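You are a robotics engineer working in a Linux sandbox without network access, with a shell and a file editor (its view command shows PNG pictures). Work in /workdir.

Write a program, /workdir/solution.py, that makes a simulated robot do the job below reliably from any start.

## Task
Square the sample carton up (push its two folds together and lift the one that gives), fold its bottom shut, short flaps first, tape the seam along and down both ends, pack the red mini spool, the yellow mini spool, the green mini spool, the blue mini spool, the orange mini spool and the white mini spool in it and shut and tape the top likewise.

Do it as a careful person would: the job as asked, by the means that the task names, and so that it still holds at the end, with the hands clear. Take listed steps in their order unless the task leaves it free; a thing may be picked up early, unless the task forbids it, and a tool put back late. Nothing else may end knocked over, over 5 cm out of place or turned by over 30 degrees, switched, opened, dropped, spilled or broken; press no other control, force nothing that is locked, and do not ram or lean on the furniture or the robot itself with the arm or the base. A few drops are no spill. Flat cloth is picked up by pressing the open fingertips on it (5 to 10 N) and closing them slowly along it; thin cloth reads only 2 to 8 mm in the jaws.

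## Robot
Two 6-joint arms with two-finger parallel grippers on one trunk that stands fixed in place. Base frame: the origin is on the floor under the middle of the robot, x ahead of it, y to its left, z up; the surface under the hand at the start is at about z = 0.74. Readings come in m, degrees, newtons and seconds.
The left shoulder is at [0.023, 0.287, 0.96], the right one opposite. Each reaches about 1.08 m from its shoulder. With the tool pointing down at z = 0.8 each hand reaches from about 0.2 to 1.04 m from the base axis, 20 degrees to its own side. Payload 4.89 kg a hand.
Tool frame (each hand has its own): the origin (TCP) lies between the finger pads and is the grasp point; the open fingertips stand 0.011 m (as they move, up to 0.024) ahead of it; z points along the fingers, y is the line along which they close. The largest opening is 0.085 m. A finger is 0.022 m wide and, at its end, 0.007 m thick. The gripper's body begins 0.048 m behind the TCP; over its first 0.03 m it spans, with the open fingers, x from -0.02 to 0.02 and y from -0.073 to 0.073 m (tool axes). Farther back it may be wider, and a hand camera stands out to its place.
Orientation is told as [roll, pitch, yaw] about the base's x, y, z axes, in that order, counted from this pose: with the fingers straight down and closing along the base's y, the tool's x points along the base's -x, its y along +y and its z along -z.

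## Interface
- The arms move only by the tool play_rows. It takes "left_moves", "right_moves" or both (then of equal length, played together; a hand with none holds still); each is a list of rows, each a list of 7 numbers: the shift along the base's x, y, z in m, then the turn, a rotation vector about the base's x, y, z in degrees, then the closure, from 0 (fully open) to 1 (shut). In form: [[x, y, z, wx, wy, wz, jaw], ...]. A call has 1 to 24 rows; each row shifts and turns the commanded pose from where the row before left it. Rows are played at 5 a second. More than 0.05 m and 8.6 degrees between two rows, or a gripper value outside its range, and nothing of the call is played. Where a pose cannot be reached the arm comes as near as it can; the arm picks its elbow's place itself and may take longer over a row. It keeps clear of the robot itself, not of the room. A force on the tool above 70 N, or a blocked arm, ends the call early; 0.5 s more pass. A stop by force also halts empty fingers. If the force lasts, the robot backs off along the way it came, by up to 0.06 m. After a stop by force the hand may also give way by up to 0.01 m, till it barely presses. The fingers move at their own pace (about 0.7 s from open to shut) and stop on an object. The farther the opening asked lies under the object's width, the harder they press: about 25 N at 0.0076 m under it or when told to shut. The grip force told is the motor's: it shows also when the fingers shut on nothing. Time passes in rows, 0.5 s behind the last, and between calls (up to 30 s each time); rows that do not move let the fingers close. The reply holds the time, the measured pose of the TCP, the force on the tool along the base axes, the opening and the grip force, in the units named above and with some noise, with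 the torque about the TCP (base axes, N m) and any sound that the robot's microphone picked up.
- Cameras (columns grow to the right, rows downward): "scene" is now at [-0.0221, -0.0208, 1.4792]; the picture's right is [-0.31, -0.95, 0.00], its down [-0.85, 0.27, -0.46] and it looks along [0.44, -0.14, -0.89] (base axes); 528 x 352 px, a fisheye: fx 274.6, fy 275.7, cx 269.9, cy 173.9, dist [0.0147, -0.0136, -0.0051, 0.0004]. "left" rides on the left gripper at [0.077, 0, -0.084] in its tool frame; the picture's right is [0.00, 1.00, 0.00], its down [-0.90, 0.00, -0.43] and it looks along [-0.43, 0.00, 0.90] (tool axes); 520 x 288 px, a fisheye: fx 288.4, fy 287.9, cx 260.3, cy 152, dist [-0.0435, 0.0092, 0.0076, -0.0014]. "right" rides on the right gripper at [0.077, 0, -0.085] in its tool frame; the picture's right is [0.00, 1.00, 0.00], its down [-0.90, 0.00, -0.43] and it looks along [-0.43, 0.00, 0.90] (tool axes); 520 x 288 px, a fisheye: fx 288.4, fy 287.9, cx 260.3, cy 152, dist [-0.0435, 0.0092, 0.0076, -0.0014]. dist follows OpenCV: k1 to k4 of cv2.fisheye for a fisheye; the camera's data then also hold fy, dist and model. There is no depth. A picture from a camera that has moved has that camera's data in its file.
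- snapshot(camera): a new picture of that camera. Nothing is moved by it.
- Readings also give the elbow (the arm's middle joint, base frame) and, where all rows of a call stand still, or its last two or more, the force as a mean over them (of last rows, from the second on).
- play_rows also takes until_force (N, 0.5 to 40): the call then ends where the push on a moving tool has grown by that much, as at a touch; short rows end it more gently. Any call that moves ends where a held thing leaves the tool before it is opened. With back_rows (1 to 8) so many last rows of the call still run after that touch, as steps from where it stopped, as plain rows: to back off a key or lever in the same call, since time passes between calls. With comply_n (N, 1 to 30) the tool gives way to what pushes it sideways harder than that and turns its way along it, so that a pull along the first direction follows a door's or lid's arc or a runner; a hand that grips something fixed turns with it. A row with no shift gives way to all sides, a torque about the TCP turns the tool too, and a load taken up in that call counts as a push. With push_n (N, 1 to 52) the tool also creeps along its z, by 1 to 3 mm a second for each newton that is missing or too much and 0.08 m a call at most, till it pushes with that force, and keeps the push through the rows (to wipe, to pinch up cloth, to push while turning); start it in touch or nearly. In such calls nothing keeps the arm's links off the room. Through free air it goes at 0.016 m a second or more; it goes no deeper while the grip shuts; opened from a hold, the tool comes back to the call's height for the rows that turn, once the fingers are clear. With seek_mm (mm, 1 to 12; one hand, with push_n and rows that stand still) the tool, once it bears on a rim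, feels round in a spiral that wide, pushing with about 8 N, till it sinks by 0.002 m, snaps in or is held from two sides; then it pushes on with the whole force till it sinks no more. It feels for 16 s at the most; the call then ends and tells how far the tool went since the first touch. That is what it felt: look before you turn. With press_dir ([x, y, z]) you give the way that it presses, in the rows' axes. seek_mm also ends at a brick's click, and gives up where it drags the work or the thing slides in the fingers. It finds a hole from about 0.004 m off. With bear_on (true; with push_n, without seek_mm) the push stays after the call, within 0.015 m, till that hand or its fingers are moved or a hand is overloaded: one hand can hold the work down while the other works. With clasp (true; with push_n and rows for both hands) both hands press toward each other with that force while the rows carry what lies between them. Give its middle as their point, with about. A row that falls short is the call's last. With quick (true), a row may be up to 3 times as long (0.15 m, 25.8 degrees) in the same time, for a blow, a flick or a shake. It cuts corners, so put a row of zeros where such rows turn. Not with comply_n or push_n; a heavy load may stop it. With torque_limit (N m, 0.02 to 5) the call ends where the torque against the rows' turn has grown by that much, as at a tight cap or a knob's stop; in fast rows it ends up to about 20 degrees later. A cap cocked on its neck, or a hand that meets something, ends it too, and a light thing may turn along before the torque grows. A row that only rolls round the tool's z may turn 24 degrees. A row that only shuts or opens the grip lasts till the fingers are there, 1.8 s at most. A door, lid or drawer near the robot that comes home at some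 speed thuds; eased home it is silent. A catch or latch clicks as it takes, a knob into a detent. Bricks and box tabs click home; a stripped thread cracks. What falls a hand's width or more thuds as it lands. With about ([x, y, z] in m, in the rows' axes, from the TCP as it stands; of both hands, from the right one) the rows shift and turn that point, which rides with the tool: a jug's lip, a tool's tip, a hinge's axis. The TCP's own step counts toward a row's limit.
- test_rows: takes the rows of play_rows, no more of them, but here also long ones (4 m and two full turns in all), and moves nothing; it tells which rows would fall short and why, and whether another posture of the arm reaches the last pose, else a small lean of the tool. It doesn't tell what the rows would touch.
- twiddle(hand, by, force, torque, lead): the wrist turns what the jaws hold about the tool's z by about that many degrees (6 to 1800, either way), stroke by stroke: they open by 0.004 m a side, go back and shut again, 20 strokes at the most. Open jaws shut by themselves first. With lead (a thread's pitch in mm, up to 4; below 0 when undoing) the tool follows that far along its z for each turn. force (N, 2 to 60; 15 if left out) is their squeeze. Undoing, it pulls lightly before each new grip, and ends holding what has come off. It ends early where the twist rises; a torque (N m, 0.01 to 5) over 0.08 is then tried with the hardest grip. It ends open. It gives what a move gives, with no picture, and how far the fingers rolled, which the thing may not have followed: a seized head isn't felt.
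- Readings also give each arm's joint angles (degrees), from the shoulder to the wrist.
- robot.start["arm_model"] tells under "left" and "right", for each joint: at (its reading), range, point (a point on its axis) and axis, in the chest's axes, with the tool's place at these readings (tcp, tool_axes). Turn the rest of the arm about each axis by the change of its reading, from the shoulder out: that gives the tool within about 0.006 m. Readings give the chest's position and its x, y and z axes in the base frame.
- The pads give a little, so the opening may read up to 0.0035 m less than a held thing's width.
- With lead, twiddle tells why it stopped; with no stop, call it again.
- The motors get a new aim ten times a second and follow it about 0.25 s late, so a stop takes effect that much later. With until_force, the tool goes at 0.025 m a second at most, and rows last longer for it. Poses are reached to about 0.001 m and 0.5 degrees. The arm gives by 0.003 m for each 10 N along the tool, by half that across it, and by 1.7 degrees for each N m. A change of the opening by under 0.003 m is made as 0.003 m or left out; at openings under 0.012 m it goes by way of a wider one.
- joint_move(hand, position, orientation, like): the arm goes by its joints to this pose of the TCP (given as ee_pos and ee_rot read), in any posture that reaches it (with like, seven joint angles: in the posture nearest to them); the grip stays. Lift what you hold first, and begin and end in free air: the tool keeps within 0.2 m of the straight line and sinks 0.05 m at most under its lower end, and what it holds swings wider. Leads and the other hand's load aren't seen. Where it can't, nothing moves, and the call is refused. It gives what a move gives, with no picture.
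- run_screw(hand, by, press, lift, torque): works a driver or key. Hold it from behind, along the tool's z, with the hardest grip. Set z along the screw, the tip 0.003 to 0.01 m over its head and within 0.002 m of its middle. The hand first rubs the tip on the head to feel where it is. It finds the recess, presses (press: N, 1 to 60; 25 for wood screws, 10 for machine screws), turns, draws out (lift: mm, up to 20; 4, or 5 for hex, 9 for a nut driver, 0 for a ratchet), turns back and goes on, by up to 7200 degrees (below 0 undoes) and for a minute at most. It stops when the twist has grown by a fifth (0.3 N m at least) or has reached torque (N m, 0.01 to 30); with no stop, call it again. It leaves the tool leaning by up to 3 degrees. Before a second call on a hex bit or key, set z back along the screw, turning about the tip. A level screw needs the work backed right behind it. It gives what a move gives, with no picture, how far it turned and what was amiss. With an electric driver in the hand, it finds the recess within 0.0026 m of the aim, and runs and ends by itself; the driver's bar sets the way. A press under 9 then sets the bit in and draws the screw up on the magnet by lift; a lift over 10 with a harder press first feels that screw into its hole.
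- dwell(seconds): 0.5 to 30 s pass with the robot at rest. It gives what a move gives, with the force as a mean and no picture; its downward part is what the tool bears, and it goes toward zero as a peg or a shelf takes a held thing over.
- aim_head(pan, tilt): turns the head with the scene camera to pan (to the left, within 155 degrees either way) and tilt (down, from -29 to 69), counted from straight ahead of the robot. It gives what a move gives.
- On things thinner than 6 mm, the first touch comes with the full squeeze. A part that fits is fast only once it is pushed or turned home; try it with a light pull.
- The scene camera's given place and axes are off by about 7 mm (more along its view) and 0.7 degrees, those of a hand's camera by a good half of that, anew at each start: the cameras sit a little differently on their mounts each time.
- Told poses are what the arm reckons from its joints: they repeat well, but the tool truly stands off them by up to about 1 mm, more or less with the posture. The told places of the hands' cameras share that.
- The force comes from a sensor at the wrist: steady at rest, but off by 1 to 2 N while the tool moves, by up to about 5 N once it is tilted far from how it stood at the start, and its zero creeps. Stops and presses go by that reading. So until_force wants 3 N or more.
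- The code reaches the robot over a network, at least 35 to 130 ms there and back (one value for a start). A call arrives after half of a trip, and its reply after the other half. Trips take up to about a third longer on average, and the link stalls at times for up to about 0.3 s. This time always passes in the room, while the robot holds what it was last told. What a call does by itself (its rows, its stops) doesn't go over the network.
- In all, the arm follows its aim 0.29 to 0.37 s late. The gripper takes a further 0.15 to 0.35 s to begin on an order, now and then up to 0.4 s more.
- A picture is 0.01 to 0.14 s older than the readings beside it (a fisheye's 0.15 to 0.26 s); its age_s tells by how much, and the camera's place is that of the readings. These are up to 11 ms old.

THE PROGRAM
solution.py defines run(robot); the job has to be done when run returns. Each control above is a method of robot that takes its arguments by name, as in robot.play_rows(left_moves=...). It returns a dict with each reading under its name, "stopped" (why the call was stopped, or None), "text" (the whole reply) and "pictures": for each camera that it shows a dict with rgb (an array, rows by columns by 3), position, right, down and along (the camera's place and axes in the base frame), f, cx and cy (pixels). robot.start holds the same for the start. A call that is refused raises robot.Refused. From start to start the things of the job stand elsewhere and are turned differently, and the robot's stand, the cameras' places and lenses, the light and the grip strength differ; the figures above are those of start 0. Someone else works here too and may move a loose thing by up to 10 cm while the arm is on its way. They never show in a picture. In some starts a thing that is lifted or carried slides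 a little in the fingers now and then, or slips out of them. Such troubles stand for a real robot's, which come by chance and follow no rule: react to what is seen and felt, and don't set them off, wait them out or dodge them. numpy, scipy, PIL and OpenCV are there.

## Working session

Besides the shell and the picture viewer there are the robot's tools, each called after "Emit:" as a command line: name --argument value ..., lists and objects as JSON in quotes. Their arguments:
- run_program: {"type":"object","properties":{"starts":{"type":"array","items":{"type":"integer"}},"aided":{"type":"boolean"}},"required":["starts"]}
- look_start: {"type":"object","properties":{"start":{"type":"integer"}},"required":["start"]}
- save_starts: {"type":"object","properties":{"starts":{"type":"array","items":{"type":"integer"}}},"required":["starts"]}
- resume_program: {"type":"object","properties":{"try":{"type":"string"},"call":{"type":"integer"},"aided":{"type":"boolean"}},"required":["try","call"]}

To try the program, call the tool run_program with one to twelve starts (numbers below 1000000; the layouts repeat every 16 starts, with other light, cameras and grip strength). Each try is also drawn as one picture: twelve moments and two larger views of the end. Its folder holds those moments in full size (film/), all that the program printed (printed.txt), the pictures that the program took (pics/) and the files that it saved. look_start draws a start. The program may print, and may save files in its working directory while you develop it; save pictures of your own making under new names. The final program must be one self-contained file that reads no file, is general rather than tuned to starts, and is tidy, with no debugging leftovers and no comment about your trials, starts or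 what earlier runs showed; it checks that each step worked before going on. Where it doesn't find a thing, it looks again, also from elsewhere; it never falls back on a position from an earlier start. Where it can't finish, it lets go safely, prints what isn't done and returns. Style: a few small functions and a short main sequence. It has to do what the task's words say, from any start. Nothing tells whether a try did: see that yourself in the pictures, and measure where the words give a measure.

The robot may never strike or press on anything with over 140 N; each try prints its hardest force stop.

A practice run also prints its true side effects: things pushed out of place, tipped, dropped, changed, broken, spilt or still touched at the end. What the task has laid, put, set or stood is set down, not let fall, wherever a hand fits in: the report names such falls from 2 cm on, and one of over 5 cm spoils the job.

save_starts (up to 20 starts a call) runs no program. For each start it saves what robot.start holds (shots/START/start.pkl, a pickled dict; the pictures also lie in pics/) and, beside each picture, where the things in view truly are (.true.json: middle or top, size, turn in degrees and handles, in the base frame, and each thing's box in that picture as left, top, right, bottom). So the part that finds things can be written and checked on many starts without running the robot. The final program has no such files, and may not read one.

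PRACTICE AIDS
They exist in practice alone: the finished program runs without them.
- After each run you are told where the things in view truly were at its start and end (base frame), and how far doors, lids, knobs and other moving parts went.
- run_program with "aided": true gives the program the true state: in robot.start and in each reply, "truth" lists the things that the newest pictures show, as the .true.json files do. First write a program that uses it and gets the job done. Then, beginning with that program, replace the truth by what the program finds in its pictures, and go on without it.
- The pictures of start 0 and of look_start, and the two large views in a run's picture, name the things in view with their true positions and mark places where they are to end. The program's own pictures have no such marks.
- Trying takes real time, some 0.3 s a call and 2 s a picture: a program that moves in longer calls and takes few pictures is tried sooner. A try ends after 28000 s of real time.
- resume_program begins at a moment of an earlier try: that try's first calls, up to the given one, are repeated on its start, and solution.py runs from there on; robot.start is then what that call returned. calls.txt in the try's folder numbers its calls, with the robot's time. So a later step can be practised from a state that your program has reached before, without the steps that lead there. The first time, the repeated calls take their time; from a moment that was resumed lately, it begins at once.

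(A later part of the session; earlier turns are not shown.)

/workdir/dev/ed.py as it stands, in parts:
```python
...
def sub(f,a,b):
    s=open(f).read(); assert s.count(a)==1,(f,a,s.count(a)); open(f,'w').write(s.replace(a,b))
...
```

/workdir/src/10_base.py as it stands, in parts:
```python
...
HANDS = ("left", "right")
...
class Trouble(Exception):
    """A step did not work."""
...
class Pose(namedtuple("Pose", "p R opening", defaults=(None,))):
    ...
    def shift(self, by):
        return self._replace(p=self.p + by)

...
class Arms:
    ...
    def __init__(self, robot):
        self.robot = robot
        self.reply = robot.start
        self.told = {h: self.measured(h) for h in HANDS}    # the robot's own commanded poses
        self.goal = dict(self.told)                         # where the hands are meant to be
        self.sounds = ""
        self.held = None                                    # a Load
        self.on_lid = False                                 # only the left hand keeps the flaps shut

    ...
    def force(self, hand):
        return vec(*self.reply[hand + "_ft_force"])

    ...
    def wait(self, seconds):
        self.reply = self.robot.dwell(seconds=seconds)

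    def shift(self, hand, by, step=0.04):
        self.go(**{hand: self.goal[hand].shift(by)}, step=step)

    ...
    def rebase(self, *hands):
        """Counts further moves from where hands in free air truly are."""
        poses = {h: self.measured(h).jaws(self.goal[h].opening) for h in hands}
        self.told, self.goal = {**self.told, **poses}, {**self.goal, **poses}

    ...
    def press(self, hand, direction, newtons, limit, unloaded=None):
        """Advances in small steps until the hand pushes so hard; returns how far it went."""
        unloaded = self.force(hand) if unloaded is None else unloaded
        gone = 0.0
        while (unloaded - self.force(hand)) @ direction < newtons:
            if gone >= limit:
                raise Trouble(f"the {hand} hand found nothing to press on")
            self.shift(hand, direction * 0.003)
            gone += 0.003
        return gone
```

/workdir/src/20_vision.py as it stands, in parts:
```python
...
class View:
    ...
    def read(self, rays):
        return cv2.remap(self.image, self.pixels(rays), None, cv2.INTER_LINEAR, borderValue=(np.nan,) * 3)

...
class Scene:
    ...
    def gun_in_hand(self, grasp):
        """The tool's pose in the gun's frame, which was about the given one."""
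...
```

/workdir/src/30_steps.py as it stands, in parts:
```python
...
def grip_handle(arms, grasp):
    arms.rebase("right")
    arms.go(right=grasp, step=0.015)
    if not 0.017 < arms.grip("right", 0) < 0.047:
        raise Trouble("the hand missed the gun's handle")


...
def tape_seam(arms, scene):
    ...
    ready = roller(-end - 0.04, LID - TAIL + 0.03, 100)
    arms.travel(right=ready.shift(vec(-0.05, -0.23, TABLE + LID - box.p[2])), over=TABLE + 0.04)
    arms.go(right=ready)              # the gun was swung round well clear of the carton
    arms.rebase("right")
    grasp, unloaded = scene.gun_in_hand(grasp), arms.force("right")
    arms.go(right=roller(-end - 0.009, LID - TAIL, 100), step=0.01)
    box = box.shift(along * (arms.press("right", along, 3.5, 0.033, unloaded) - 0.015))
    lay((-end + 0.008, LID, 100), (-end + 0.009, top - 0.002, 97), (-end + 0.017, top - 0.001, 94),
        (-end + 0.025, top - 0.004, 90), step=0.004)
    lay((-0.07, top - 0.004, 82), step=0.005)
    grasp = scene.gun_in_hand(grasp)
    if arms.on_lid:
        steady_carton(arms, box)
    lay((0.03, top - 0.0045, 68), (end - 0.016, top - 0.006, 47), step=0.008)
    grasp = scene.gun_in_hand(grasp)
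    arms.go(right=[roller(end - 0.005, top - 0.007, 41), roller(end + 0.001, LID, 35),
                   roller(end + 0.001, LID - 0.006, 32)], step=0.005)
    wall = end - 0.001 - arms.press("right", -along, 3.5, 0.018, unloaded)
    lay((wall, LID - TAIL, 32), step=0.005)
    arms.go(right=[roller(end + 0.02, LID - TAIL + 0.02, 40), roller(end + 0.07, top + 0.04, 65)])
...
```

```bash
cd /workdir && cat src/40_main.py; cat dev/t6.py; cat dev/build; cat dev/stub.py
```

```text
# ---------------------------------------------------------------- the job's steps

def look_round(arms, scene):
    """Finds the things and chooses where the carton is turned over and where it is packed."""
    scene.find_everything()
    x = np.clip(scene.table.at((0.11, -0.5, 0))[0], 0.66, 0.77)
    y = np.clip(scene.carton.p[1] - 0.06, -0.24, -0.06)
    shoulder = MIRROR["left"] @ SHOULDER
    scene.work = level((x, y), TABLE, -45 * y)
    scene.packing = level((x, max(y, shoulder[1] - np.sqrt(0.86 ** 2 - (x - shoulder[0]) ** 2))), TABLE)
    lacking = scene.carton.local(scene.gun.at(HUB))[1] + LENGTH + 2 * WIDTH + 0.1
    scene.gun_home, scene.gun_rest = scene.gun, scene.gun.shift(-Y * (lacking + 0.03) * (lacking > 0))


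def make_room(arms, scene):
    """Sets the spools and the gun aside, as far as they are in the way."""
    for colour in COLOURS:
        place = scene.spool(colour)
        if in_the_way(scene, place) or not choose_hold(scene, colour, [place], leans=(PACKING_LEAN, 25)):
            set_spool_aside(arms, scene, colour)
    if not scene.gun or apart(scene.gun.p, scene.gun_rest.p) > 0.02:
        take_gun(arms, scene)
        return_gun(arms, scene, scene.gun_rest)


def square_up(arms, scene):
    def angle():
        return TUBES.get(scene.find_carton(), 90)

    if angle() < 70:
        open_tube(arms, scene.carton, TUBES[scene.form])
        if angle() < 70:
            raise Trouble("the carton is not square")


def tip_over(arms, scene, form, heading=0):
    """Tips the carton into its next form, which has this heading at the place of work."""
    if scene.form in TUBES:
        middle = scene.carton.at((scene.form.low + scene.form.high) / 2)
        clasp = scene.carton._replace(p=middle), LENGTH + CARD, RIM, WIDTH + CARD
    elif scene.form is UPTURNED:
        clasp = scene.carton.spin(-90), WIDTH + CARD, LENGTH + CARD, RIM
    else:
        clasp = scene.carton, WIDTH + CARD, LID, LENGTH + CARD
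    scene.expect(form, scene.work.spin(heading))
    quarter_turn(arms, clasp[0], scene.work.shift(Z * form.height), *clasp[1:])
    if scene.find_carton() is not form:
        raise Trouble("the carton did not turn over")


def bring_to(arms, scene, place):
    """Gets the open carton to a place, with its seam turned as folding and taping need it."""
    def there():
        return apart(scene.carton.p, place.p) < 0.03 and abs(scene.carton.heading - HEADING) < 6

    if not there():
        target = level(place.p, scene.carton.p[2], HEADING)
        scene.expect(scene.form, target)
        slide_by_flap(arms, scene.carton, target)
        scene.find_carton()
        if not there():
            raise Trouble("the carton did not follow the hand")


def stand_up(arms, scene):
    square_up(arms, scene)
    if scene.form in TUBES:
        tip_over(arms, scene, OPEN_ENDED)


def fold_shut(arms, scene):
    shut, place = (UPTURNED, scene.work) if scene.find_carton() is OPEN_ENDED else (SHUT, scene.packing)
    bring_to(arms, scene, place)
    fold_short_flaps(arms, scene.carton)
    fold_long_flaps(arms, scene.carton)
    scene.form = shut


def tape(arms, scene):
    shut = scene.find_carton()
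    take_gun(arms, scene)
    grasp = GUN_GRASP if scene.just_taped else tape_seam(arms, scene)
    scene.just_taped = True
    arms.park("left")
    return_gun(arms, scene, scene.gun_home if shut is SHUT else scene.gun_rest, grasp)
    scene.just_taped = False
    scene.find_carton()
    scene.check_tape()


def turn_upright(arms, scene):
    if scene.find_carton() is UPTURNED:
        tip_over(arms, scene, ON_END)
    if scene.form is ON_END:
        tip_over(arms, scene, UPRIGHT, 90)


def pack(arms, scene, colour):
    scene.find_carton()
    bring_to(arms, scene, scene.packing)
    covered = scene.new_in_carton()
    if covered is None:
        if not choose_hold(scene, colour, [scene.spool(colour)]):
            set_spool_aside(arms, scene, colour)
        take_spool(arms, scene, colour, *choose_hold(scene, colour, [scene.spool(colour)]))
        put_in_slot(arms, scene)
        scene.find_carton()
        if scene.new_in_carton() is None:
            raise Trouble(f"the {colour} spool is not in the carton")
    else:                                 # it has slipped from the fingers into the carton
        for slot in scene.slots:
            if np.sum(apart(covered, slot) < 0.034) > 25:
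                slot[2] += 2 * SPOOL_RADIUS
    scene.packed.append(colour)


STEPS = {"find the things": look_round, "make room": make_room,
         "square the carton up": square_up, "stand it bottom up": stand_up,
         "fold the bottom shut": fold_shut, "tape the bottom": tape, "turn it upright": turn_upright,
         **{f"pack the {colour} spool": partial(pack, colour=colour) for colour in COLOURS},
         "fold the top shut": fold_shut, "tape the top": tape}


def let_go(arms, scene):
    """Draws the hands back, except one that keeps the flaps shut, and puts back what is carried."""
    carrier = arms.held and arms.held.hand
    free = [hand for hand in HANDS[arms.on_lid:] if hand != carrier]
    for hand in free:
        arms.rebase(hand)
        arms.grip(hand, np.clip(arms.measured(hand).opening + 0.008, 0.03, OPEN))
        back = arms.goal[hand].shift(arms.goal[hand].R[:, 2] * -0.05)
        arms.go(**{hand: within_reach(hand, back)}, step=0.015)
    arms.park(*free)
    if carrier:
        arms.check_hold()
        arms.set_down(carrier, arms.held.home, scene.clear_height)


def attempt(step, arms, scene, tries):
    """Whether a step worked within so many tries."""
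    for _ in range(tries):
        try:
            step(arms, scene)
            return True
        except (Trouble, arms.robot.Refused) as trouble:
            print("Trouble:", trouble)
            if step is not let_go:
                attempt(let_go, arms, scene, 2)
    return False


def run(robot):
    arms = Arms(robot)
    scene = Scene(arms)
    to_do = list(STEPS)
    while to_do and attempt(STEPS[to_do[0]], arms, scene, 4):
        to_do.pop(0)
    if to_do:
        arms.on_lid = False
        attempt(let_go, arms, scene, 2)
        print("Not done:", "; ".join(to_do))
def test(robot): _run(robot)
#!/bin/bash
cd /workdir; if [ -z "$1" ]; then cat src/*.py > solution.py; else cat src/*.py dev/stub.py dev/$1.py > solution.py; fi; python3 -m py_compile solution.py

# ======== dev only
import pickle, glob, sys
np.set_printoptions(precision=4, suppress=True, linewidth=200)
_log = open('log.txt', 'w')
def log(*a): print(*a, file=_log, flush=True)
def _short(n): return ''.join(w[0] if w not in('back','bottom') else {'back':'K','bottom':'b'}[w] for w in n.replace('sample carton ','').split())
def tr(t):
    o=[]; T={x['name']:x for x in t or []}
    for x in sorted(t or [],key=lambda x:x['name'][::-1]):
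        if 'now' in x:
            if _short(x['name']) not in('Kw','rw') and abs(x['now'])>1.5: o.append(f"{_short(x['name'])}={x['now']:.0f}")
        elif x['name'] in('sample carton','red tape gun'): o.append(f"{x['name'][-3:]}{x.get('handles',[x['centre']])[0] if 'gun' in x['name'] else x['centre']} y{x['yaw']:.0f} t{x['tilt']}")
        elif x['name']=='mini spool' and x['tilt']>5: o.append(f"SPOOL{x['centre']} t{x['tilt']}")
    if 'sample carton' in T and 'sample carton back wall' in T: o.append(f"mid{(vec(*T['sample carton']['centre'])+T['sample carton back wall']['centre'])/2}")
    return ' '.join(o)
_go, _play, _fit = Arms.go, Arms.play, fit
HIST = {}; COUNT = [0]; CUR = {}; FITS = []
FORMS = [*TUBES, OPEN_ENDED, UPTURNED, UPRIGHT, SHUT, ON_END]
def _plain(v): return ('P', *v) if isinstance(v, Pose) else ('F', FORMS.index(v)) if isinstance(v, Form) else {k: _plain(x) for k, x in v.items()} if isinstance(v, dict) else [_plain(x) for x in v] if isinstance(v, (list, tuple)) else v
def _rich(v): return (Pose(*v[1:]) if v[0] == 'P' else FORMS[v[1]]) if isinstance(v, tuple) else {k: _rich(x) for k, x in v.items()} if isinstance(v, dict) else [_rich(x) for x in v] if isinstance(v, list) else v
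def _save(s):
    HIST[s.reply['clock']] = _plain([{k: v for k, v in vars(o).items() if k not in ('arms', 'robot', 'reply', 'carton_view')} for o in (s, CUR['scene'])]); pickle.dump(HIST, open('state.pk', 'wb'))
def go(s, left=None, right=None, **k):
    n = len(s.sounds); f = sys._getframe(1); via = ''
    while f.f_code.co_name in ('go', 'shift', 'grip', 'travel', 'press', 'park', 'stay_near', 'release'): via = f.f_code.co_name; f = f.f_back
    try: _go(s, left, right, **k)
    finally:
        o = f"{s.reply['clock']:.1f} {f.f_code.co_name[:9]}.{via[:2]}"
        for h, p in zip(HANDS, (left, right)):
            if p is not None: m = s.measured(h); o += f" {h[0]}{np.round(m.p*1000).astype(int)} e{np.round((m.p-s.goal[h].p)*1000).astype(int)} F{np.round(s.force(h)).astype(int)} o{m.opening*1000:.0f}"
        log(re.sub(r'\[ +', '[', re.sub(' +', ' ', o)), s.sounds[n:]); _save(s)
def play(s, rows):
    try: return _play(s, rows)
    finally:
        if s.reply['stopped']: log('  ! stopped', s.reply['clock'], s.reply['stopped'])
        if 'thud' in s.reply['text']: log('  ! thud', s.reply['clock'])
def picture(s, camera, name=None):
    r = s.robot.snapshot(camera=camera); p = r['pictures'][camera]; s.truth = r.get('truth'); COUNT[0] += 1; f = sys._getframe(1)
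    while f.f_code.co_name in ('view', 'look_at'): f = f.f_back
    name = CUR['pic'] = name or f"p{COUNT[0]:03d}_{f.f_code.co_name}"
    log('  #', name, tr(s.truth)); pickle.dump({'pic': p, 'truth': s.truth, 'camera': camera, 'err': CUR['scene'].camera_errors.get(camera), 'reply': {k: v for k, v in s.reply.items() if k != 'pictures'}}, open(name + '.pkl', 'wb')); return p
def fit(views, outline, pose, *a, **k):
    p, sc = _fit(views, outline, pose, *a, **k); nm = next((TUBES.get(f, 'box') for f in FORMS if f.outlines[0] is outline), '')
    FITS.append((CUR['pic'], outline, tuple(p), sc)); pickle.dump(FITS, open('fits.pk', 'wb'))
    log(f'    fit {nm} {p.p} h{p.heading:.1f} d{np.round(pose.local(p.p)*1000).astype(int)}{turn_between(np.eye(3), pose.R.T @ p.R).round(1)} s{sc:.2f}'); return p, sc
_wait = Arms.wait
def wait(s, t): _wait(s, t); _save(s)
Arms.go, Arms.picture, Arms.play, Arms.wait = go, picture, play, wait
def resumed(robot, src=''):
    a = Arms(robot); s = CUR['scene'] = Scene(a)
    if a.reply['clock'] > 0:
        for f in sorted(glob.glob(f'/workdir/runs/{src}*/state.pk'))[::-1]:
            try: d = pickle.load(open(f, 'rb'))
            except Exception: continue
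            k = min(d, key=lambda k: abs(k - a.reply['clock'])); A, S = _rich(d[k])
            if abs(k - a.reply['clock']) < .11 and np.linalg.norm(A['told']['right'].p - a.told['right'].p) < .03:
                vars(a).update(A); vars(s).update(S); a.held = a.held and Load(*a.held); log('state from', f); break
    return a, s
def _logged(name, step):
    def f(a, s):
        CUR['scene'] = s; _save(a); log('##', name, a.reply['clock'])
        try: return step(a, s)
        except Exception as e: log('  !!', a.reply['clock'], repr(e)); raise
    return f
for _n in STEPS: STEPS[_n] = _logged(_n, STEPS[_n])
def inspect(a, s):
    a.park('right')
    for hand, hd in (('left', -20), ('right', 135)):
        try: s.look_at(hand, s.carton.at((0, .05 if hand == 'left' else -.05, .03)), .33, hd, range(35, 0, -5)); a.park(hand)
        except Trouble as e: log('inspect', e)
_run = run
def run(robot):
    import traceback
    try: test(robot)
    except Exception: log(traceback.format_exc()); print('EXC')
```

```bash
cd /workdir && cat src/20_vision.py; cat dev/ed.py; ls runs | tail -14
```

```text
# ---------------------------------------------------------------- fitting outlines to pictures

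class View:
    """A picture whose colours, as logarithms, can be read along rays; NaN where it shows nothing."""

    def __init__(self, picture):
        self.camera = Pose(vec(*picture["position"]),
                           vec(picture["right"], picture["down"], picture["along"]).T)
        self.focus, self.middle = vec(picture["f"], picture["fy"]), vec(picture["cx"], picture["cy"])
        self.lens = [*picture["dist"][::-1], 1]
        self.image = np.log(cv2.GaussianBlur(np.float32(picture["rgb"]), (0, 0), 0.7) + 30)

    def hide(self, polygons):
        cv2.fillPoly(self.image, list(np.int32(polygons)), (np.nan,) * 3)

    def pixels(self, rays):
        aside = np.hypot(rays[..., 0], rays[..., 1]) + 1e-9
        angle = np.minimum(np.arctan2(aside, rays[..., 2]), 1.4)
        scale = angle * np.polyval(self.lens, angle ** 2) / aside
        return np.float32(rays[..., :2] * scale[..., None] * self.focus + self.middle)

    def read(self, rays):
        return cv2.remap(self.image, self.pixels(rays), None, cv2.INTER_LINEAR, borderValue=(np.nan,) * 3)

    def colours(self, points):
        return self.read(self.camera.local(points)[None])[0]


# An outline is an array of samples. Each has a point, the way out of the thing, a direction
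# along which it must be seen more than along that way, and weights for the change of colour.
DARK, BROWN, RED, PALE = vec(1, 1, 1), vec(-9, 12, 0), vec(-6, 6, 0), vec(6, 0, -6)


def line(start, end, outward, weights, count, seen=9 * Z):
    return vec(*[(start + (end - start) * t, outward, seen, weights)
                 for t in (np.arange(count) + 0.5) / count])


def circle(count):
    return vec(*[turn(Z, a) @ X for a in np.arange(count) * 360 / count])


def ring(middle, radius, weights, count):
    return vec(*[(middle + out * radius, out, 9 * Z, weights) for out in circle(count)])


def drum(middle, radius, half, weights, count):
    """The edges of a cylinder along z; only those on its silhouette count in a view."""
    rims = [(middle + out * radius + end * half, unit(out + end), unit(out - end), weights)
            for out in circle(count) for end in (Z, -Z)]
    flanks = [(middle + out * radius + Z * half * t, out, np.cross(out, Z) * np.tan(np.pi / count), weights)
              for out in circle(count) for t in (-0.6, 0, 0.6)]
    return vec(*rims, *flanks)


def polygon(corners, weights, pitch):
    """The edges of a level face whose corners run anticlockwise."""
    return np.concatenate([line(a, b, unit(np.cross(b - a, Z)), weights, round(np.linalg.norm(b - a) / pitch))
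                           for a, b in zip(corners, np.roll(corners, -1, axis=0))])


def block(middle, half, weights, pitch, axes=np.eye(3)):
    """The twelve edges of a block; only those on its silhouette count in a view."""
    faces = unit(np.linalg.inv(axes).T)
    edges = []
    for i, j, k in ((0, 1, 2), (1, 2, 0), (2, 0, 1)):
        for a, b in ((1, 1), (1, -1), (-1, 1), (-1, -1)):
            centre = middle + a * half[j] * axes[j] + b * half[k] * axes[k]
            outward, seen = a * faces[j] + b * faces[k], a * faces[j] - b * faces[k]
            edges.append(line(centre - half[i] * axes[i], centre + half[i] * axes[i], unit(outward), weights,
                              round(2 * half[i] / pitch) or 1, seen / np.linalg.norm(outward)))
    return np.concatenate(edges)


def placed(outline, pose):
    return np.concatenate([pose.at(outline[:, :1]), outline[:, 1:3] @ pose.R.T, outline[:, 3:]], axis=1)


def match(views, outline, places, axes, reach):
    """Scores poses by the changes of colour between both sides of the outline, so far from it."""
    points, outward, seen, weights = outline.transpose(1, 0, 2)
    total, count, wanted = np.zeros((3, len(places)))
    for view in views:
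        for part in np.array_split(np.arange(len(places)), 1 + len(places) // 2000):
            rays = points - np.einsum("pi,pij->pj", view.camera.p - places[part], axes[part])[:, None]
            shown = np.abs((rays * outward).sum(-1)) < np.abs((rays * seen).sum(-1))
            into = axes[part].transpose(0, 2, 1) @ view.camera.R
            change = view.read((rays + outward * reach) @ into) - view.read((rays - outward * reach) @ into)
            change = np.where(shown, (change * weights).sum(-1), np.nan)
            total[part] += np.nansum(change / (1 + np.abs(change)), axis=1)
            count[part] += np.isfinite(change).sum(axis=1)
            wanted[part] = shown.sum(axis=1)
    return total / np.maximum(count, 0.7 * wanted + 1)


def lattice(counts):
    ticks = [np.arange(-n, n + 1) for n in np.ceil(counts)]
    return np.stack(np.meshgrid(*ticks), axis=-1).reshape(-1, len(ticks))


def fit(views, outline, pose, spans, step, reach=0.002):
    """The best pose of an outline and its score, searched from coarse to fine.

    spans are the three shifts and three turns, in the given pose's axes, that are searched."""
    size = np.linalg.norm(outline[:, 0, :2], axis=1).max()
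    units = np.repeat([1, np.degrees(1 / size)], 3)
    cells = lattice(spans / units / step)
    while True:
        moves = cells * units * step
        places = pose.at(moves[:, :3])
        axes = pose.R @ Rotation.from_rotvec(np.radians(moves[:, 3:])).as_matrix()
        scores = match(views, outline, places, axes, max(step, reach))
        best = np.argsort(-scores)[:60]
        if step < reach / 4:
            return Pose(places[best[0]], axes[best[0]]), scores[best[0]]
        cells = np.unique((2 * cells[best, None] + lattice(np.sign(spans))).reshape(-1, 6), axis=0)
        step /= 2


def best_fit(views, guesses, spans, step, reach=0.002):
    """The pose, score and name of the best of several guesses, each a name, an outline and a pose."""
    return max(((*fit(views, outline, pose, spans, step, reach), name) for name, outline, pose in guesses),
               key=lambda found: found[1])


# ---------------------------------------------------------------- the things' outlines

def pad_outline(side):
    corners = vec([-0.0096, 0.0425, -0.011], [-0.0096, 0.0425, 0.009], [0.0096, 0.0425, 0.009],
                  [0.0096, 0.05, 0.009], [0.0096, 0.05, 0.004]) * (1, side, 1)
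    outward = unit(vec([-1, -side, 0], [0, -side, 1], [1, 0, 1], [1, side, 0]))
    return np.concatenate([line(a, b, out, DARK, count)
                           for a, b, out, count in zip(corners, corners[1:], outward, (6, 8, 6, 3))])


PADS = np.concatenate([pad_outline(1), pad_outline(-1)])
FINGER_IN_PICTURE = vec((0, 288), (0, 235), (80, 215), (105, 175), (150, 175), (172, 225), (155, 288))
TABLE_CORNER = np.concatenate([line(0 * X, -1.2 * Y, -X, vec(-3, 1, 0), 30),
                               line(0 * X, 0.5 * X, Y, vec(-3, 1, 0), 15)])

# A spool, from the middle of its top; its black flange looks white where a lamp glares on it.
SPOOL_SHELL = np.concatenate([ring(0 * Z, SPOOL_RADIUS, DARK, 12), vec(*[
    (out * SPOOL_RADIUS - Z * SPOOL_HEIGHT, unit(out - Z), unit(out + Z), DARK) for out in circle(10)])])
SPOOL_LOOKS = (np.concatenate([SPOOL_SHELL, ring(0 * Z, 0.0225, -DARK, 10), ring(0 * Z, 0.0135, DARK, 10)]),
               np.concatenate([SPOOL_SHELL, ring(0 * Z, 0.006, DARK, 10)]))

# The gun's frame has its origin in the handle, x toward the roller and z up as the gun lies.
GUN_HEIGHT, HUB, HUB_RADIUS = 0.029, vec(0.13, 0.027, 0.0265), 0.0367
ROLLER, ROLLER_RADIUS = vec(0.235, -0.032, 0), 0.012
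HANDLE = block(X * 0.0075, (0.0675, 0.0095, 0.016), RED, 0.012)
ROLL = drum(HUB * (1, 1, 0), 0.053, 0.024, -PALE, 20)
PLATE = polygon(vec(*[(x, y, -0.029) for x, y in ((0.053, -0.014), (0.186, -0.028), (0.234, -0.041),
                                                  (0.244, -0.026), (0.16, 0.041), (0.053, 0.042))]), PALE, 0.016)
GUN = np.concatenate([HANDLE, ring(HUB, HUB_RADIUS, RED, 24)])
GUN_UNDERSIDE = np.concatenate([PLATE, HANDLE[HANDLE[:, 0, 0] < 0.05], ROLL[ROLL[:, 0, 1] > 0.04]])
GUN_ON_EDGE = np.concatenate([HANDLE, ROLL])
EDGEWISE = np.column_stack([-Y, Z, -X])     # the gun's axes with the roll up and the roller toward -y
# The ways in which a dropped gun comes to rest over a place on the table, with their outlines.
LYING, OVERTURNED, STANDING, ON_BACK, ON_BELLY = (Pose(R @ X * -0.08, R).height(z) for R, z in (
    (np.eye(3), GUN_HEIGHT), (turn(Y, -4) @ turn(X, 180), 0.021), (turn(X, 131) @ EDGEWISE, 0.169),
    (turn(X, 201) @ EDGEWISE, 0.032), (turn(X, -6.4) @ EDGEWISE, 0.018)))
GUN_RESTS = [(rest, placed(outline, rest)) for rest, outline in (
    (LYING, GUN), (OVERTURNED, GUN_UNDERSIDE),
    (STANDING, GUN_ON_EDGE), (ON_BACK, GUN_ON_EDGE), (ON_BELLY, GUN_ON_EDGE))]
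HUB_RING = np.concatenate([ring(0 * Z, HUB_RADIUS + offset, weights, 20)
                           for offset, weights in ((0, RED), (0.0007, DARK), (-0.0007, -DARK))])


class Form:
    """A shape that the carton takes: the height of its frame over the table, and its outlines."""

    def __init__(self, height, *outlines):
        self.height, self.outlines = height, outlines
        self.low, self.high = outlines[0][:, 0].min(axis=0), outlines[0][:, 0].max(axis=0)


def tube_form(angle):
    """The lying carton, opened by an angle; the frame is under the middle of the lowest wall."""
    rising = turn(X, 90 - angle) @ Z
    card = CARD * rising[2]
    return Form(0.0, block(Z * CARD + rising * WIDTH, (RIM, LENGTH + card, WIDTH + card), BROWN, 0.02,
                           vec(X, Y, rising)))


def box_form(low, high, skews=(0,)):
    middle, half = (vec(*low) + high) / 2, (high - vec(*low)) / 2
    return Form(-low[2], *[block(middle, half, BROWN, 0.02, vec(turn(Z, skew) @ X, Y, Z)) for skew in skews])


TUBES = {tube_form(angle): angle for angle in (2, 14, 26, 38, 50, 60, 69, 77, 84, 90, 96)}
FLAT = next(iter(TUBES))
OPEN_ENDED, UPTURNED, UPRIGHT, SHUT = (
    box_form((-WIDTH - CARD, -LENGTH - CARD, -below), (WIDTH + CARD, LENGTH + CARD, above), skews)
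    for below, above, *skews in ((RIM, RIM, 0, -8, -4, 4, 8), (RIM, LID, 0), (LID, RIM, 0), (LID, LID, 0)))
ON_END = box_form((-RIM, -WIDTH - CARD, -LENGTH - CARD), (LID, WIDTH + CARD, LENGTH + CARD))


# ---------------------------------------------------------------- finding the things

class Scene:
    """Looks for the things and keeps where they were last seen."""

    def __init__(self, arms):
        self.arms = arms
        self.camera_errors = {"scene": 0 * X}
        self.table = self.form = self.carton = self.carton_view = self.floor = self.gun = None
        self.work = self.packing = self.gun_home = self.gun_rest = None     # chosen by look_round
        self.expected = []                # what may have become of the carton since it was seen
        self.spools, self.packed = {}, []
        self.just_taped = False           # a strip is laid, but the gun is not put back yet
        self.slots = [vec(across, along, 0) for along in (-0.067, 0.067, 0.0) for across in (-0.035, 0.035)]

    def view(self, camera, picture=None, tool=None):
        view = View(picture or self.arms.picture(camera))
        error = self.camera_errors[camera]
        if camera in HANDS:
            error = (tool or self.arms.measured(camera)).R @ error
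            view.hide([FINGER_IN_PICTURE, FINGER_IN_PICTURE * (-1, 1) + (view.image.shape[1], 0)])
        view.camera = view.camera.shift(-error)
        return view

    def look_at(self, hand, target, distance, heading=0.0, leans=range(0, 60, 5)):
        """A view from a hand that looks down at a place, as steeply as the arm reaches."""
        back = vec(0.077, 0, -0.084) + vec(-0.36, 0, 0.93) * distance
        axes = [turn(Z, heading) @ turn(Y, -lean) @ DOWN for lean in leans]
        poses = [Pose(target - R @ back, R, OPEN) for R in axes]
        pose = next((pose for pose in poses if reaches(hand, pose)), within_reach(hand, poses[0]))
        self.arms.stay_near(**{hand: pose})
        return self.view(hand)

    def calibrate(self, hand, shots):
        """Tells from the fingertips in its pictures how far a hand's camera sits off its told place."""
        views = [View(picture) for picture, _ in shots]
        for view, (_, tool) in zip(views, shots):
            view.camera = tool.relate(view.camera)
        pads, score = fit(views, PADS, level((0, 0), 0), (0.014, 0.014, 0.018, 0, 0, 0), 0.002, 0.0007)
        self.camera_errors[hand] = pads.p * (score > 0.4)

    def survey(self, aside=0.0, hands=HANDS):
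        """Views of the whole table from either hand."""
        shots = {hand: [] for hand in hands}
        for x, y in ((0.52, 0.02), (0.63, 0.2), (0.74, 0.1)):
            places = {"left": vec(x - aside, y + aside, 1.1), "right": vec(x - aside, -0.4 - y - aside, 1.1)}
            self.arms.travel(**{hand: Pose(places[hand], DOWN, OPEN) for hand in hands})
            for hand in hands:
                shots[hand].append((self.arms.picture(hand), self.arms.measured(hand)))
        for hand in set(hands) - set(self.camera_errors):
            self.calibrate(hand, shots[hand])
        return {hand: [self.view(hand, *shot) for shot in shots[hand]] for hand in hands}

    def find_everything(self):
        for aside in (0.0, 0.06, 0.12):
            left, right = self.survey(aside).values()
            self.table, table_score = fit(left[:2] + right[:1], TABLE_CORNER, level((0.57, 0.33), TABLE),
                                          (0.2, 0.25, 0, 0, 0, 10), 0.025)
            self.carton, carton_score = fit([left[0], right[0], right[2]], FLAT.outlines[0],
                                            self.table.carry(level((0.24, -0.52), 0)),
                                            (0.16, 0.25, 0, 0, 0, 60), 0.016)
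            self.gun, gun_score = fit(right, GUN, self.table.carry(level((0.17, -0.92), GUN_HEIGHT)),
                                      (0.18, 0.25, 0, 0, 0, 70), 0.012)
            self.form = FLAT
            self.find_spools(left)
            if min(table_score, carton_score, gun_score) > 0.27 and len(self.spools) == len(COLOURS):
                return
        raise Trouble("not all things were found")

    def find_spools(self, views):
        """Notes, by their colours, the spools that stand on the table."""
        places = self.table.at(vec(0.27, -0.45, SPOOL_HEIGHT) + lattice((87, 147, 0)) * 0.003)
        places = places[self.carton_gap(places - Z * SPOOL_HEIGHT) > 0.015]
        axes = np.broadcast_to(np.eye(3), (len(places), 3, 3))
        scores = np.max([match(views, look, places, axes, 0.0025) for look in SPOOL_LOOKS], axis=0)
        wanted, found = [colour for colour in COLOURS if colour not in self.packed], []
        while len(found) < len(wanted) and scores.max() > 0.25:
            found.append(places[scores.argmax()])
            scores[apart(places, found[-1]) < 0.05] = 0
        misfit = np.zeros((len(wanted), len(found)))
        for column, place in enumerate(found):
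            colours = np.concatenate([view.colours(place + circle(12) * 0.018) for view in views])
            tint = np.nanmedian(-np.diff(colours), axis=0)
            misfit[:, column] = [np.sum((tint - COLOURS[colour]) ** 2) for colour in wanted]
        self.spools = {wanted[row]: found[column] for row, column in zip(*linear_sum_assignment(misfit))}

    def spool(self, colour):
        """Where a spool stands; it is searched for if that isn't known."""
        for aside in (0.0, -0.1, 0.08):
            if colour not in self.spools:
                self.arms.park("right")
                self.find_spools(self.survey(aside, ("left",))["left"])
        if colour not in self.spools:
            raise Trouble(f"the {colour} spool was not found")
        return self.spools[colour]

    def spool_under(self, hand, place):
        """Where a spool stands that is expected under a hand, or None."""
        guesses = [(None, look, level(place, place[2])) for look in SPOOL_LOOKS]
        spool, score, _ = best_fit([self.view(hand)], guesses, (0.025, 0.025, 0, 0, 0, 0), 0.002, 0.0015)
        return spool.p if score > 0.3 else None

    def expect(self, form, place):
        self.expected.append((form, place.height(TABLE + form.height)))

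    def find_carton(self):
        """Tells which of its last seen and its expected forms the carton has, and where it is."""
        forms = TUBES if self.form in TUBES else [self.form]
        guesses = [(form, self.carton) for form in forms] + self.expected
        likely, place = guesses[-1]
        top = max(form.height + form.high[2] for form, _ in guesses)
        heading, lean = (place.heading, 25) if likely in TUBES else (0, 0)
        if self.arms.on_lid:
            heading, lean, guesses = 90, 15, guesses[-1:]
        else:
            self.arms.park("left")
        guesses = [(form, outline, pose) for form, pose in guesses for outline in form.outlines]
        for distance, aside, span, spin in ((0.4, 0, 0.12, 20), (0.5, -35, 0.22, 60), (0.5, 25, 0.22, 60)):
            self.carton_view = self.look_at("right", place.height(TABLE + top / 2).p, distance + top / 3,
                                            heading + aside, range(lean, 60, 5))
            pose, score, form = best_fit([self.carton_view], guesses, (span, span, 0, 0, 0, spin), 0.014)
            if score > 0.3:
                self.form, self.carton, self.expected = form, pose, []
                return form
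        raise Trouble("the carton was not found")

    def new_in_carton(self):
        """The cells of the open carton's floor that a spool has come to cover since the last call."""
        cells = lattice((25, 36, 0)) * 0.003
        now = self.carton_view.colours(self.carton.at(cells + Z * (0.03 - LID))).reshape(73, 51, 3)
        before, self.floor = now if self.floor is None else self.floor, now
        now = now - np.nanmedian(now - before, axis=(0, 1))
        change = np.maximum(now - cv2.dilate(before, None), cv2.erode(before, None) - now).max(axis=-1)
        cells = cells[change.ravel() > 0.15]
        log('    new cells', len(cells))
        return cells if len(cells) > 200 else None

    def check_tape(self):
        """Looks from both ends whether the seam and the end walls are yellower than the card beside."""
        spots = vec(*[(0, along, LID) for along in np.linspace(-0.112, 0.112, 17)],
                    *[(0, end * (LENGTH + CARD), LID - down) for end in (-1, 1) for down in (0.02, 0.03, 0.04)])
        taped = np.zeros(len(spots), bool)
        for hand, end, heading, lean in (("right", -1, 90, 35), ("left", 1, -20, 35),
                                         ("right", -1, 105, 15), ("left", 1, -55, 20)):
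            view = self.look_at(hand, self.carton.at((0, end * 0.07, 0.03)), 0.33, heading, range(lean, 60, 5))
            tints = vec(*[view.colours(self.carton.at(spots + X * across)) @ (1, 0, -1)
                          for across in (-0.01, 0.01, -0.045, 0.045)])
            facing = (spots[:, 2] == LID) | (spots[:, 1] * end > 0)
            log('    tape', hand, (tints[:2].mean(axis=0) - tints[2:].mean(axis=0))[facing][-3:].round(2), (100*(tints[:2].mean(axis=0) - tints[2:].mean(axis=0))[:17]).round())
            taped |= facing & (tints[:2].mean(axis=0) - tints[2:].mean(axis=0) > 0.07)
            self.arms.park(hand)
            if taped.all():
                return
        raise Trouble("the tape does not cover the seam and both ends")

    @property
    def clear_height(self):
        """The height of a TCP that carries a spool over the carton and all else that it works with."""
        return TABLE + max(self.form.height + self.form.high[2], SPOOL_HEIGHT) + 0.055

    def carton_gap(self, points):
        local = self.carton.local(points)
        return np.maximum(self.form.low - local, local - self.form.high).max(axis=-1)

    def gun_under_hand(self, expected):
        gun, score = fit([self.view("right")], GUN, expected, (0.1, 0.1, 0, 0, 0, 20), 0.008)
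        return gun if score > 0.45 else None

    def find_gun(self):
        """Searches the table for the gun, from afar and then closely, however it rests."""
        def search(views, place, spans):
            guesses = [(rest, outline, level(place, TABLE)) for rest, outline in GUN_RESTS]
            return best_fit(views, guesses, (*spans, 0, 0, 0, 180), 0.014)

        for spot, heading in (((0.27, -0.87), 0), ((0.45, -0.8), 0), ((0.35, -0.45), 50)):
            place = self.table.at((*spot, 0))
            found, score, _ = search([self.look_at("right", place, 0.58, heading)], place, (0.3, 0.38))
            if score > 0.24:
                views = [self.look_at("right", found.p, 0.48, heading + aside) for aside in (-25, 25)]
                found, score, rest = search(views, found.p, (0.16, 0.16))
                if score > 0.3:
                    return found.carry(rest)
        raise Trouble("the gun was not found")

    def gun_in_hand(self, grasp):
        """The tool's pose in the gun's frame, which was about the given one."""
        tool = self.arms.measured("right").jaws(0)
        hub = tool.carry(grasp.relate(Pose(HUB, np.eye(3))))
        seen, score = fit([self.view("right")], HUB_RING, hub, (0.024, 0.002, 0.02, 0, 12, 0), 0.002, 0.0007)
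        if score < 0.4:
            raise Trouble("the gun does not sit well in the hand")
        grasp = seen.relate(tool).shift(HUB)
        return grasp.shift(-Y * grasp.p[1])
B,V,S,M=['/workdir/src/'+n for n in('10_base.py','20_vision.py','30_steps.py','40_main.py')]
def sub(f,a,b):
    s=open(f).read(); assert s.count(a)==1,(f,a,s.count(a)); open(f,'w').write(s.replace(a,b))
def span(f,a,b,new):
    s=open(f).read(); i=s.index(a); j=s.index(b,i+1); open(f,'w').write(s[:i]+new+s[j:])
050_start8
051_start8
052_start100
052_start101
052_start102
052_start103
052_start104
052_start105
052_start106
052_start107
052_start108
052_start109
052_start110
052_start111
```

```bash
cd /workdir && cat dev/lw.py; python3 dev/lw.py 052 | head -60
```

```text
import re,sys,glob,numpy as np
for f in sorted(glob.glob(f'/workdir/runs/{sys.argv[1]}*/log.txt')):
    for sec in open(f).read().split('## ')[1:]:
        if not sec.startswith('tape'): continue
        L=sec.split('\n'); num=lambda s:np.array(re.findall(r'-?\d+\.?\d*',s),float)
        m=re.search(r'find_carton.*mid\[(.*)\]\n    fit box \[(.*?)\] h(\S+)',sec); o=''
        if m:
            h=np.radians(float(m[3])); d=num(m[2])-num(m[1]); o=f"errVU {1000*(d[0]*np.cos(h)+d[1]*np.sin(h)):.0f} {1000*(-d[0]*np.sin(h)+d[1]*np.cos(h)):.0f}"
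        seq=[]
        for l in L:
            m=re.search(r' (lay\.|tape_seam\.\w*) r\[.*?\] e\[.*?\] F\[(.*?)\] o(\d+)(.*)',l)
            if m:
                F=num(m[2]); seq.append((m[1],f"{F@(-.82,.57,0):.0f},{F[2]:.0f}"+(f'o{m[3]}' if m[3]!='22' else '')+''.join(w[0] for w in re.findall(r'\w+',m[4]))))
            m=re.search(r'fit  \[.*d\[(.*?)\]\[(.*?)\]',l)
            if m and seq: seq.append(('g',f"<{num(m[1])[0]:.0f} {num(m[1])[1]:.0f} {num(m[1])[2]:.0f} {num(m[2])[1]:.0f}>"))
        out=[]
        for i,(k,s) in enumerate(seq): out.append('.' if k.endswith('pr') and i+1<len(seq) and seq[i+1][0]==k else s+' ')
        print(f.split('start')[1][:-8],sec[9:12],o,''.join(out),' '.join(re.sub(r'\s+',' ',x) for x in re.findall(r'tape \w+ (\[[^\]]{5,22}\]) ',sec)))
100 bot  0,-3 -1,-3 <-1 -1 -1 1> 0,-3 ......-5,-2 -2,10rrr -1,11rr <0 -1 1 -1> 0,6rrrrr <0 1 1 -1> 1,0 .5,0r 6,0r 1,-2s  [0.32 0.29 0.31] [0.44 0.4 0.44]
100 top  0,-3 -1,-3 <-1 0 1 0> -1,-3 ......-6,-3r -1,8rsrrr -1,9rr <0 0 0 -0> 0,7rrrrr <0 1 0 -1> 1,0 .4,-1 6,0rsr 1,-2s  [0.29 0.33 0.31] [0.4 0.39 0.34]
101 bot  -2,-4 -3,-4 <1 -1 -2 1> -3,-3 ....-7,-3 -3,10rrr -3,9rr <0 0 0 -0> -1,4rrrrr <-1 1 1 -0> 2,-3r 3,-3r -1,-4s  [0.37 0.35 0.37] [0.47 0.47 0.47]
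101 top  -2,-4 -2,-3 <1 -1 0 -1> -2,-4 ....-6,-4 -3,6rsrrr -3,7rr <0 0 0 -0> -2,4rrrrrr <-1 1 1 -0> 2,-3r 4,-2rsr -2,-3s  [0.3 0.29 0.27] [0.38 0.39 0.39]
102 bot  1,-4 0,-4 <-1 0 1 -0> 0,-4 ....-4,-5 -2,8rrr -2,8rr <0 0 0 0> -2,5rrrrr <0 1 0 -0> 1,-3 6,-2r 8,-2r -1,-4s  [0.43 0.43 0.43] [0.43 0.44 0.46]
102 top  -0,-4 -1,-4 <1 0 0 2> -0,-4 .....-7,-4r -1,8rsrrr -2,10rr <0 1 0 -0> -1,4rrrrr <0 1 0 0> 1,-3 4,-2r 6,-2rsr -0,-4s  [0.42 0.4 0.41] [0.46 0.47 0.47]
103 bot  -2,-5 -2,-4 <-2 1 -1 -1> -2,-5 ......-6,-5 -3,8rrr -3,8rr <-1 2 1 -0> -2,4rrrrr <-1 2 1 0> 1,-3 4,-4r 6,-2r -1,-4s  [0.26 0.25 0.27] [0.48 0.48 0.49]
103 top  -2,-5 -2,-5 <-17 3 -13 11>  
103 top  -2,-5 -2,-5 <-2 1 -1 -0> -2,-5 .....-6,-5r -3,8rsrrr -3,7rr <0 1 1 -0> -1,5rrrrr <-1 2 0 -1> 3,-4 4,-3rsr -1,-4s  [0.2 0.17 0.17] [0.46 0.45 0.46]
104 bot  -1,-6 -2,-6 <2 0 -2 0> -2,-5 .-5,-6 -3,7rrr -3,7rr <-1 0 0 0> -2,1rrrrrr <0 1 0 -1> 2,-6r 5,-6 7,-5r -1,-7s  [0.41 0.4 0.4 ] [0.47 0.47 0.47]
104 top  -2,-6 -3,-6 <1 -1 -1 0> -3,-6 .....-7,-6r -5,7rsrr -4,6rr <0 0 0 0> -2,1rrrrr <0 1 -1 -0> -1,-7 2,-7r 4,-6rsr -1,-6s  [0.37 0.36 0.35] [0.44 0.44 0.45]
105 bot  -1,-7 -1,-6 <-1 1 -3 0> -1,-6 .....-5,-6 -2,6rrr -2,7rr <0 1 1 -1> -2,1rrrrr <-1 2 1 -1> -0,-6 3,-6 6,-6rr -0,-7s  [0.39 0.38 0.38] [0.5 0.48 0.5 ]
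105 top  0,-6 0,-6 <-2 1 -3 1> 0,-6 .....-4,-6r -2,6rsrrr -1,4rr <0 1 0 -1> -2,3rrrrr <-1 2 1 -1> -0,-6 .5,-6r 7,-4rsrr 1,-6s  [0.06 0.06 0.08] [0.44 0.43 0.43] [0.3 0.39 0.37]
106 bot  1,-4 -1,-4 <0 1 0 -0> -1,-3 ...-4,-4 -2,9rrr -2,8rr <-1 1 1 -1> -2,4rrrrr <-1 4 0 0> -1,-3 .4,-3r 5,-2r 0,-4s  [0.26 0.25 0.27] [0.5 0.5 0.53]
106 top  0,-4 0,-4 <-2 1 -1 -0> -1,-3 ......-6,-3r -2,8rsrrr -1,9rr <-1 1 1 -0> -2,5rrrrr <-1 3 0 -1> -1,-3 ..5,-3r 6,-2rsrr 0,-4s  [0.33 0.32 0.29] [0.42 0.42 0.44]
107 bot  -1,-5 -1,-5 <2 -1 -3 1> -1,-4 ..-6,-4 -3,8rrr -1,8rr <0 -1 1 0> 0,5rrrrr <-1 0 0 0> 2,-3 5,-3r 6,-3r -1,-4s  [0.4 0.4 0.4] [0.54 0.53 0.55]
107 top  -2,-5 -1,-5 <4 -1 -6 2> -1,-5 ....-6,-4r -2,7rsrrr -3,6rr <0 0 0 0> -1,3rrrrrr <0 0 0 0> 1,-4 4,-4r 6,-3rsrr -1,-4s  
107 top   [0.39 0.38 0.36] [0.51 0.5 0.51]
108 bot  1,2o0  
108 bot  3,-4 3,-4 <0 -1 1 -1> 3,-3 ....-2,-3 -8,0rrr -4,-3  
108 bot  4,-3 3,-4 <1 -1 1 -1> 3,-4 ....-1,-3 0,-3r -2,-2  
108 bot  3,-3 2,-3 <1 -1 -9 4> 3,-3 .....-1,-3 -2,-1rr -2,-1  
109 bot  1,-3 1,-4 <2 -1 -6 2> 1,-3 ....-4,-4 0,9rrr -1,8rr <0 0 0 -1> -1,3rrrrr <-1 0 2 -1> 0,-3 .7,-2r 7,-2r 0,-3s  [0.37 0.36 0.36] [0.51 0.52 0.51]
109 top  1,-4 1,-4 <2 -1 -2 0> 0,-3 ...-2,-4 -2,8rr 0,9rr <-1 -1 1 -1> -0,4rrrrrr <-1 0 1 -0> 3,-4r 5,-2 8,-2rsrr -0,-4s  [0.38 0.35 0.29] [0.46 0.48 0.47]
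110 bot  2,-4 2,-4 <2 0 1 0> 1,-4 ....-2,-4 0,9rrr -2,10rr <0 0 0 0> -1,8rrrrrr <0 1 -1 -0> 2,-2r 5,-1 8,-1r 1,-3s  [0.36 0.37 0.36] [0.57 0.57 0.57]
110 top  2,-4 3,-4 <1 0 0 0> 2,-3 ...-1,-4 0,7r 0,8rr <0 0 0 0> -1,6rrrrr <1 0 -1 -1> 3,-2 .9,-1 11,-1rsrr 2,-3s  [0.14 0. 0.03] [0.56 0.55 0.53] [0.1 0. 0.13] [0.57 0.55 0.56]
110 top  2,-4 2,-5 <2 -1 0 0> 2,-4 ....-2,-4r -1,8rsrr 1,7rr <0 0 0 0> -1,7rrrrr <0 1 0 -0> 0,-2 .5,-2r 7,0rsrr 1,-4s  [0.38 0.36 0.36] [0.56 0.54 0.53]
111 bot  -0,-3 -0,-4 <0 1 0 -0> -2,-3 ...-4,-4 -3,10rrr -3,9rr <0 2 0 0> -3,3rrrrrr <0 2 0 -1> 0,-4r 4,-3 5,-4r -3,-4s  [0.41 0.41 0.42] [0.49 0.49 0.48]
111 top  -1,-3 -1,-3 <0 1 -2 1> -2,-3 ....-5,-3 -3,9rsrrr -3,8rr <0 1 0 -1> -4,4rrrrrr <-1 2 1 -0> -1,-4 .4,-3 4,-4rsrr -2,-4s  [0.46 0.44 0.43] [0.46 0.43 0.43]
```

```bash
cd /workdir && python3 - <<'E'
exec(open('dev/ed.py').read())
sub(B,'''        self.goal = dict(self.told)
        if "held thing left"''','''        self.goal = {**self.goal, **{h: self.told[h] for h in HANDS[self.on_lid:]}}
        if "held thing left"''')
sub(B,'''            self.shift(hand, direction * 0.003)
            gone += 0.003''','''            self.shift(hand, direction * 0.003)
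            self.wait(0.5)                # the force reads true only at rest
            gone += 0.003''')
sub(S,'''    arms.rebase("right")
    grasp, unloaded = scene.gun_in_hand(grasp), arms.force("right")''','''    arms.wait(0.5)
    arms.rebase("right")
    grasp, unloaded = scene.gun_in_hand(grasp), arms.force("right")''')
sub(S,'''        (-end + 0.025, top - 0.004, 90), step=0.004)
''','''        (-end + 0.025, top - 0.004, 90), step=0.004)
    if arms.force("right")[2] < unloaded[2] + 6:
        raise Trouble("the roller did not get onto the flaps")
''')
E
dev/lq 052_110 | grep -n "tape the top" -A28 | head -50; cat runs/052_start110/calls.txt | sed -n 1,3p
```

```text
273:## tape the top 697.1
274-706.0 look_at.st r[735 -275 1084] e[1 -2 2] F[-1 0 0] o85 
275- # p047_find_carton | box [ 0.737 -0.113 0.792] h55.7 s0.50
276-715.2 take_gun.tr r[793 -562 869] e[-1 -1 0] F[0 -2 2] o85 
277- # p048_gun_under_hand | [ 0.746 -0.566 0.769 ] h5.1 s0.68
278-717.6 grip_hand. r[792 -562 768] e[0 0 -1] F[0 -2 0] o50 
279-719.3 grip_hand.gr r[792 -562 769] e[-1 0 0] F[-2 -2 4] o22 
280-720.8 take_gun.sh r[792 -563 818] e[-1 -1 -2] F[0 -2 -3] o22 
281-729.5 tape_seam.tr r[888 -477 978] e[2 2 2] F[-2 0 -4] o22 
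282-731.6 tape_seam. r[937 -247 978] e[2 2 2] F[-4 0 -4] o22 
283- # p049_gun_in_hand | [ 0.931 -0.276 0.889 ] h144.6 s0.62
284-733.6 tape_seam. r[910 -232 948] e[-1 -1 1] F[-2 0 -3] o22 
285-734.4 tape_seam.pr r[907 -230 948] e[-1 -1 1] F[-2 1 -4] o22 
286-735.3 tape_seam.pr r[905 -228 947] e[-1 -1 0] F[-2 0 -4] o22 
287-736.3 tape_seam.pr r[903 -227 948] e[0 -1 1] F[-2 1 -4] o22 
288-737.2 tape_seam.pr r[900 -225 949] e[0 -1 1] F[0 -1 -4] o22 
289-745.9 lay. r[857 -195 1049] e[-1 0 5] F[0 0 7] o22 rip
290-749.4 lay. r[801 -157 1052] e[-2 0 5] F[0 0 8] o22 rip, rip
291- # p050_gun_in_hand | [ 0.817 -0.201 0.970] h-31.4 s0.60
292- ! stopped 751.4 stopped in row 3 (left hand): the held thing left the tool; the commanded pose is now the measured one
293-754.4 steady_ca.tr l[768 -45 894] e[0 0 0] F[-1 0 0] o40 
294-756.5 steady_ca. l[768 -44 868] e[0 0 10] F[-4 0 20] o40 
295-757.4 steady_ca.pr l[768 -44 868] e[0 0 13] F[-5 0 26] o40 
296-766.5 lay. r[552 14 1016] e[-1 0 4] F[0 -2 6] o22 rip, rip, rip rip, rip
297- # p051_gun_in_hand | [ 0.603 -0.053 0.973] h-35.0 s0.64
298-771.0 tape_seam. r[505 45 967] e[-2 1 -1] F[-4 0 -2] o22 
299-772.0 tape_seam.pr r[506 44 967] e[-3 2 -1] F[-6 2 -2] o22 rip
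300-772.9 tape_seam.pr r[508 42 966] e[-4 2 -2] F[-8 4 -1] o22 
301-776.5 lay. r[509 41 894] e[-4 2 -1] F[-10 5 -1] o22 rip, snap, rip, rip
--
333:## tape the top 853.4
334-856.5 look_at.st r[654 -116 1114] e[-1 0 0] F[0 0 -1] o85 
335- # p057_find_carton | box [ 0.735 -0.116 0.792] h55.5 s0.44
336-865.9 take_gun.tr r[795 -560 870] e[1 1 1] F[0 -2 2] o85 
337- # p058_gun_under_hand | [ 0.746 -0.566 0.769 ] h4.5 s0.68
338-868.3 grip_hand. r[792 -564 769] e[0 0 0] F[-1 -2 2] o50 
339-870.4 grip_hand.gr r[792 -564 769] e[-1 -1 0] F[0 -2 1] o22 
340-872.7 take_gun.sh r[793 -564 820] e[0 0 1] F[1 -2 -3] o22 
341-877.0 steady_ca.tr l[764 -46 894] e[0 0 0] F[-1 0 0] o40 
342-879.9 steady_ca. l[764 -46 868] e[0 0 10] F[-4 0 21] o41 
343-880.8 steady_ca.pr l[764 -46 868] e[0 0 13] F[-6 0 27] o42 
344-889.3 tape_seam.tr r[884 -482 976] e[0 1 0] F[-2 0 -4] o22 
345-892.1 tape_seam. r[934 -254 976] e[0 -1 -1] F[-2 0 -5] o22 
346- # p059_gun_in_hand | [ 0.927 -0.281 0.886] h144.4 s0.62
347-895.0 tape_seam. r[908 -234 948] e[0 1 0] F[-2 0 -4] o22 
348-895.9 tape_seam.pr r[906 -232 948] e[1 2 0] F[-3 0 -4] o22 
349-896.7 tape_seam.pr r[904 -230 948] e[1 2 0] F[-2 1 -4] o22 
350-897.6 tape_seam.pr r[901 -228 949] e[0 2 1] F[-2 1 -3] o22 
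351-898.5 tape_seam.pr r[899 -227 949] e[1 2 1] F[-1 -1 -4] o22 
352-899.4 tape_seam.pr r[897 -226 948] e[2 1 0] F[1 -2 -4] o22 rip
1 2.3 s play_rows
2 2.3 s snapshot
3 2.4 s snapshot
```

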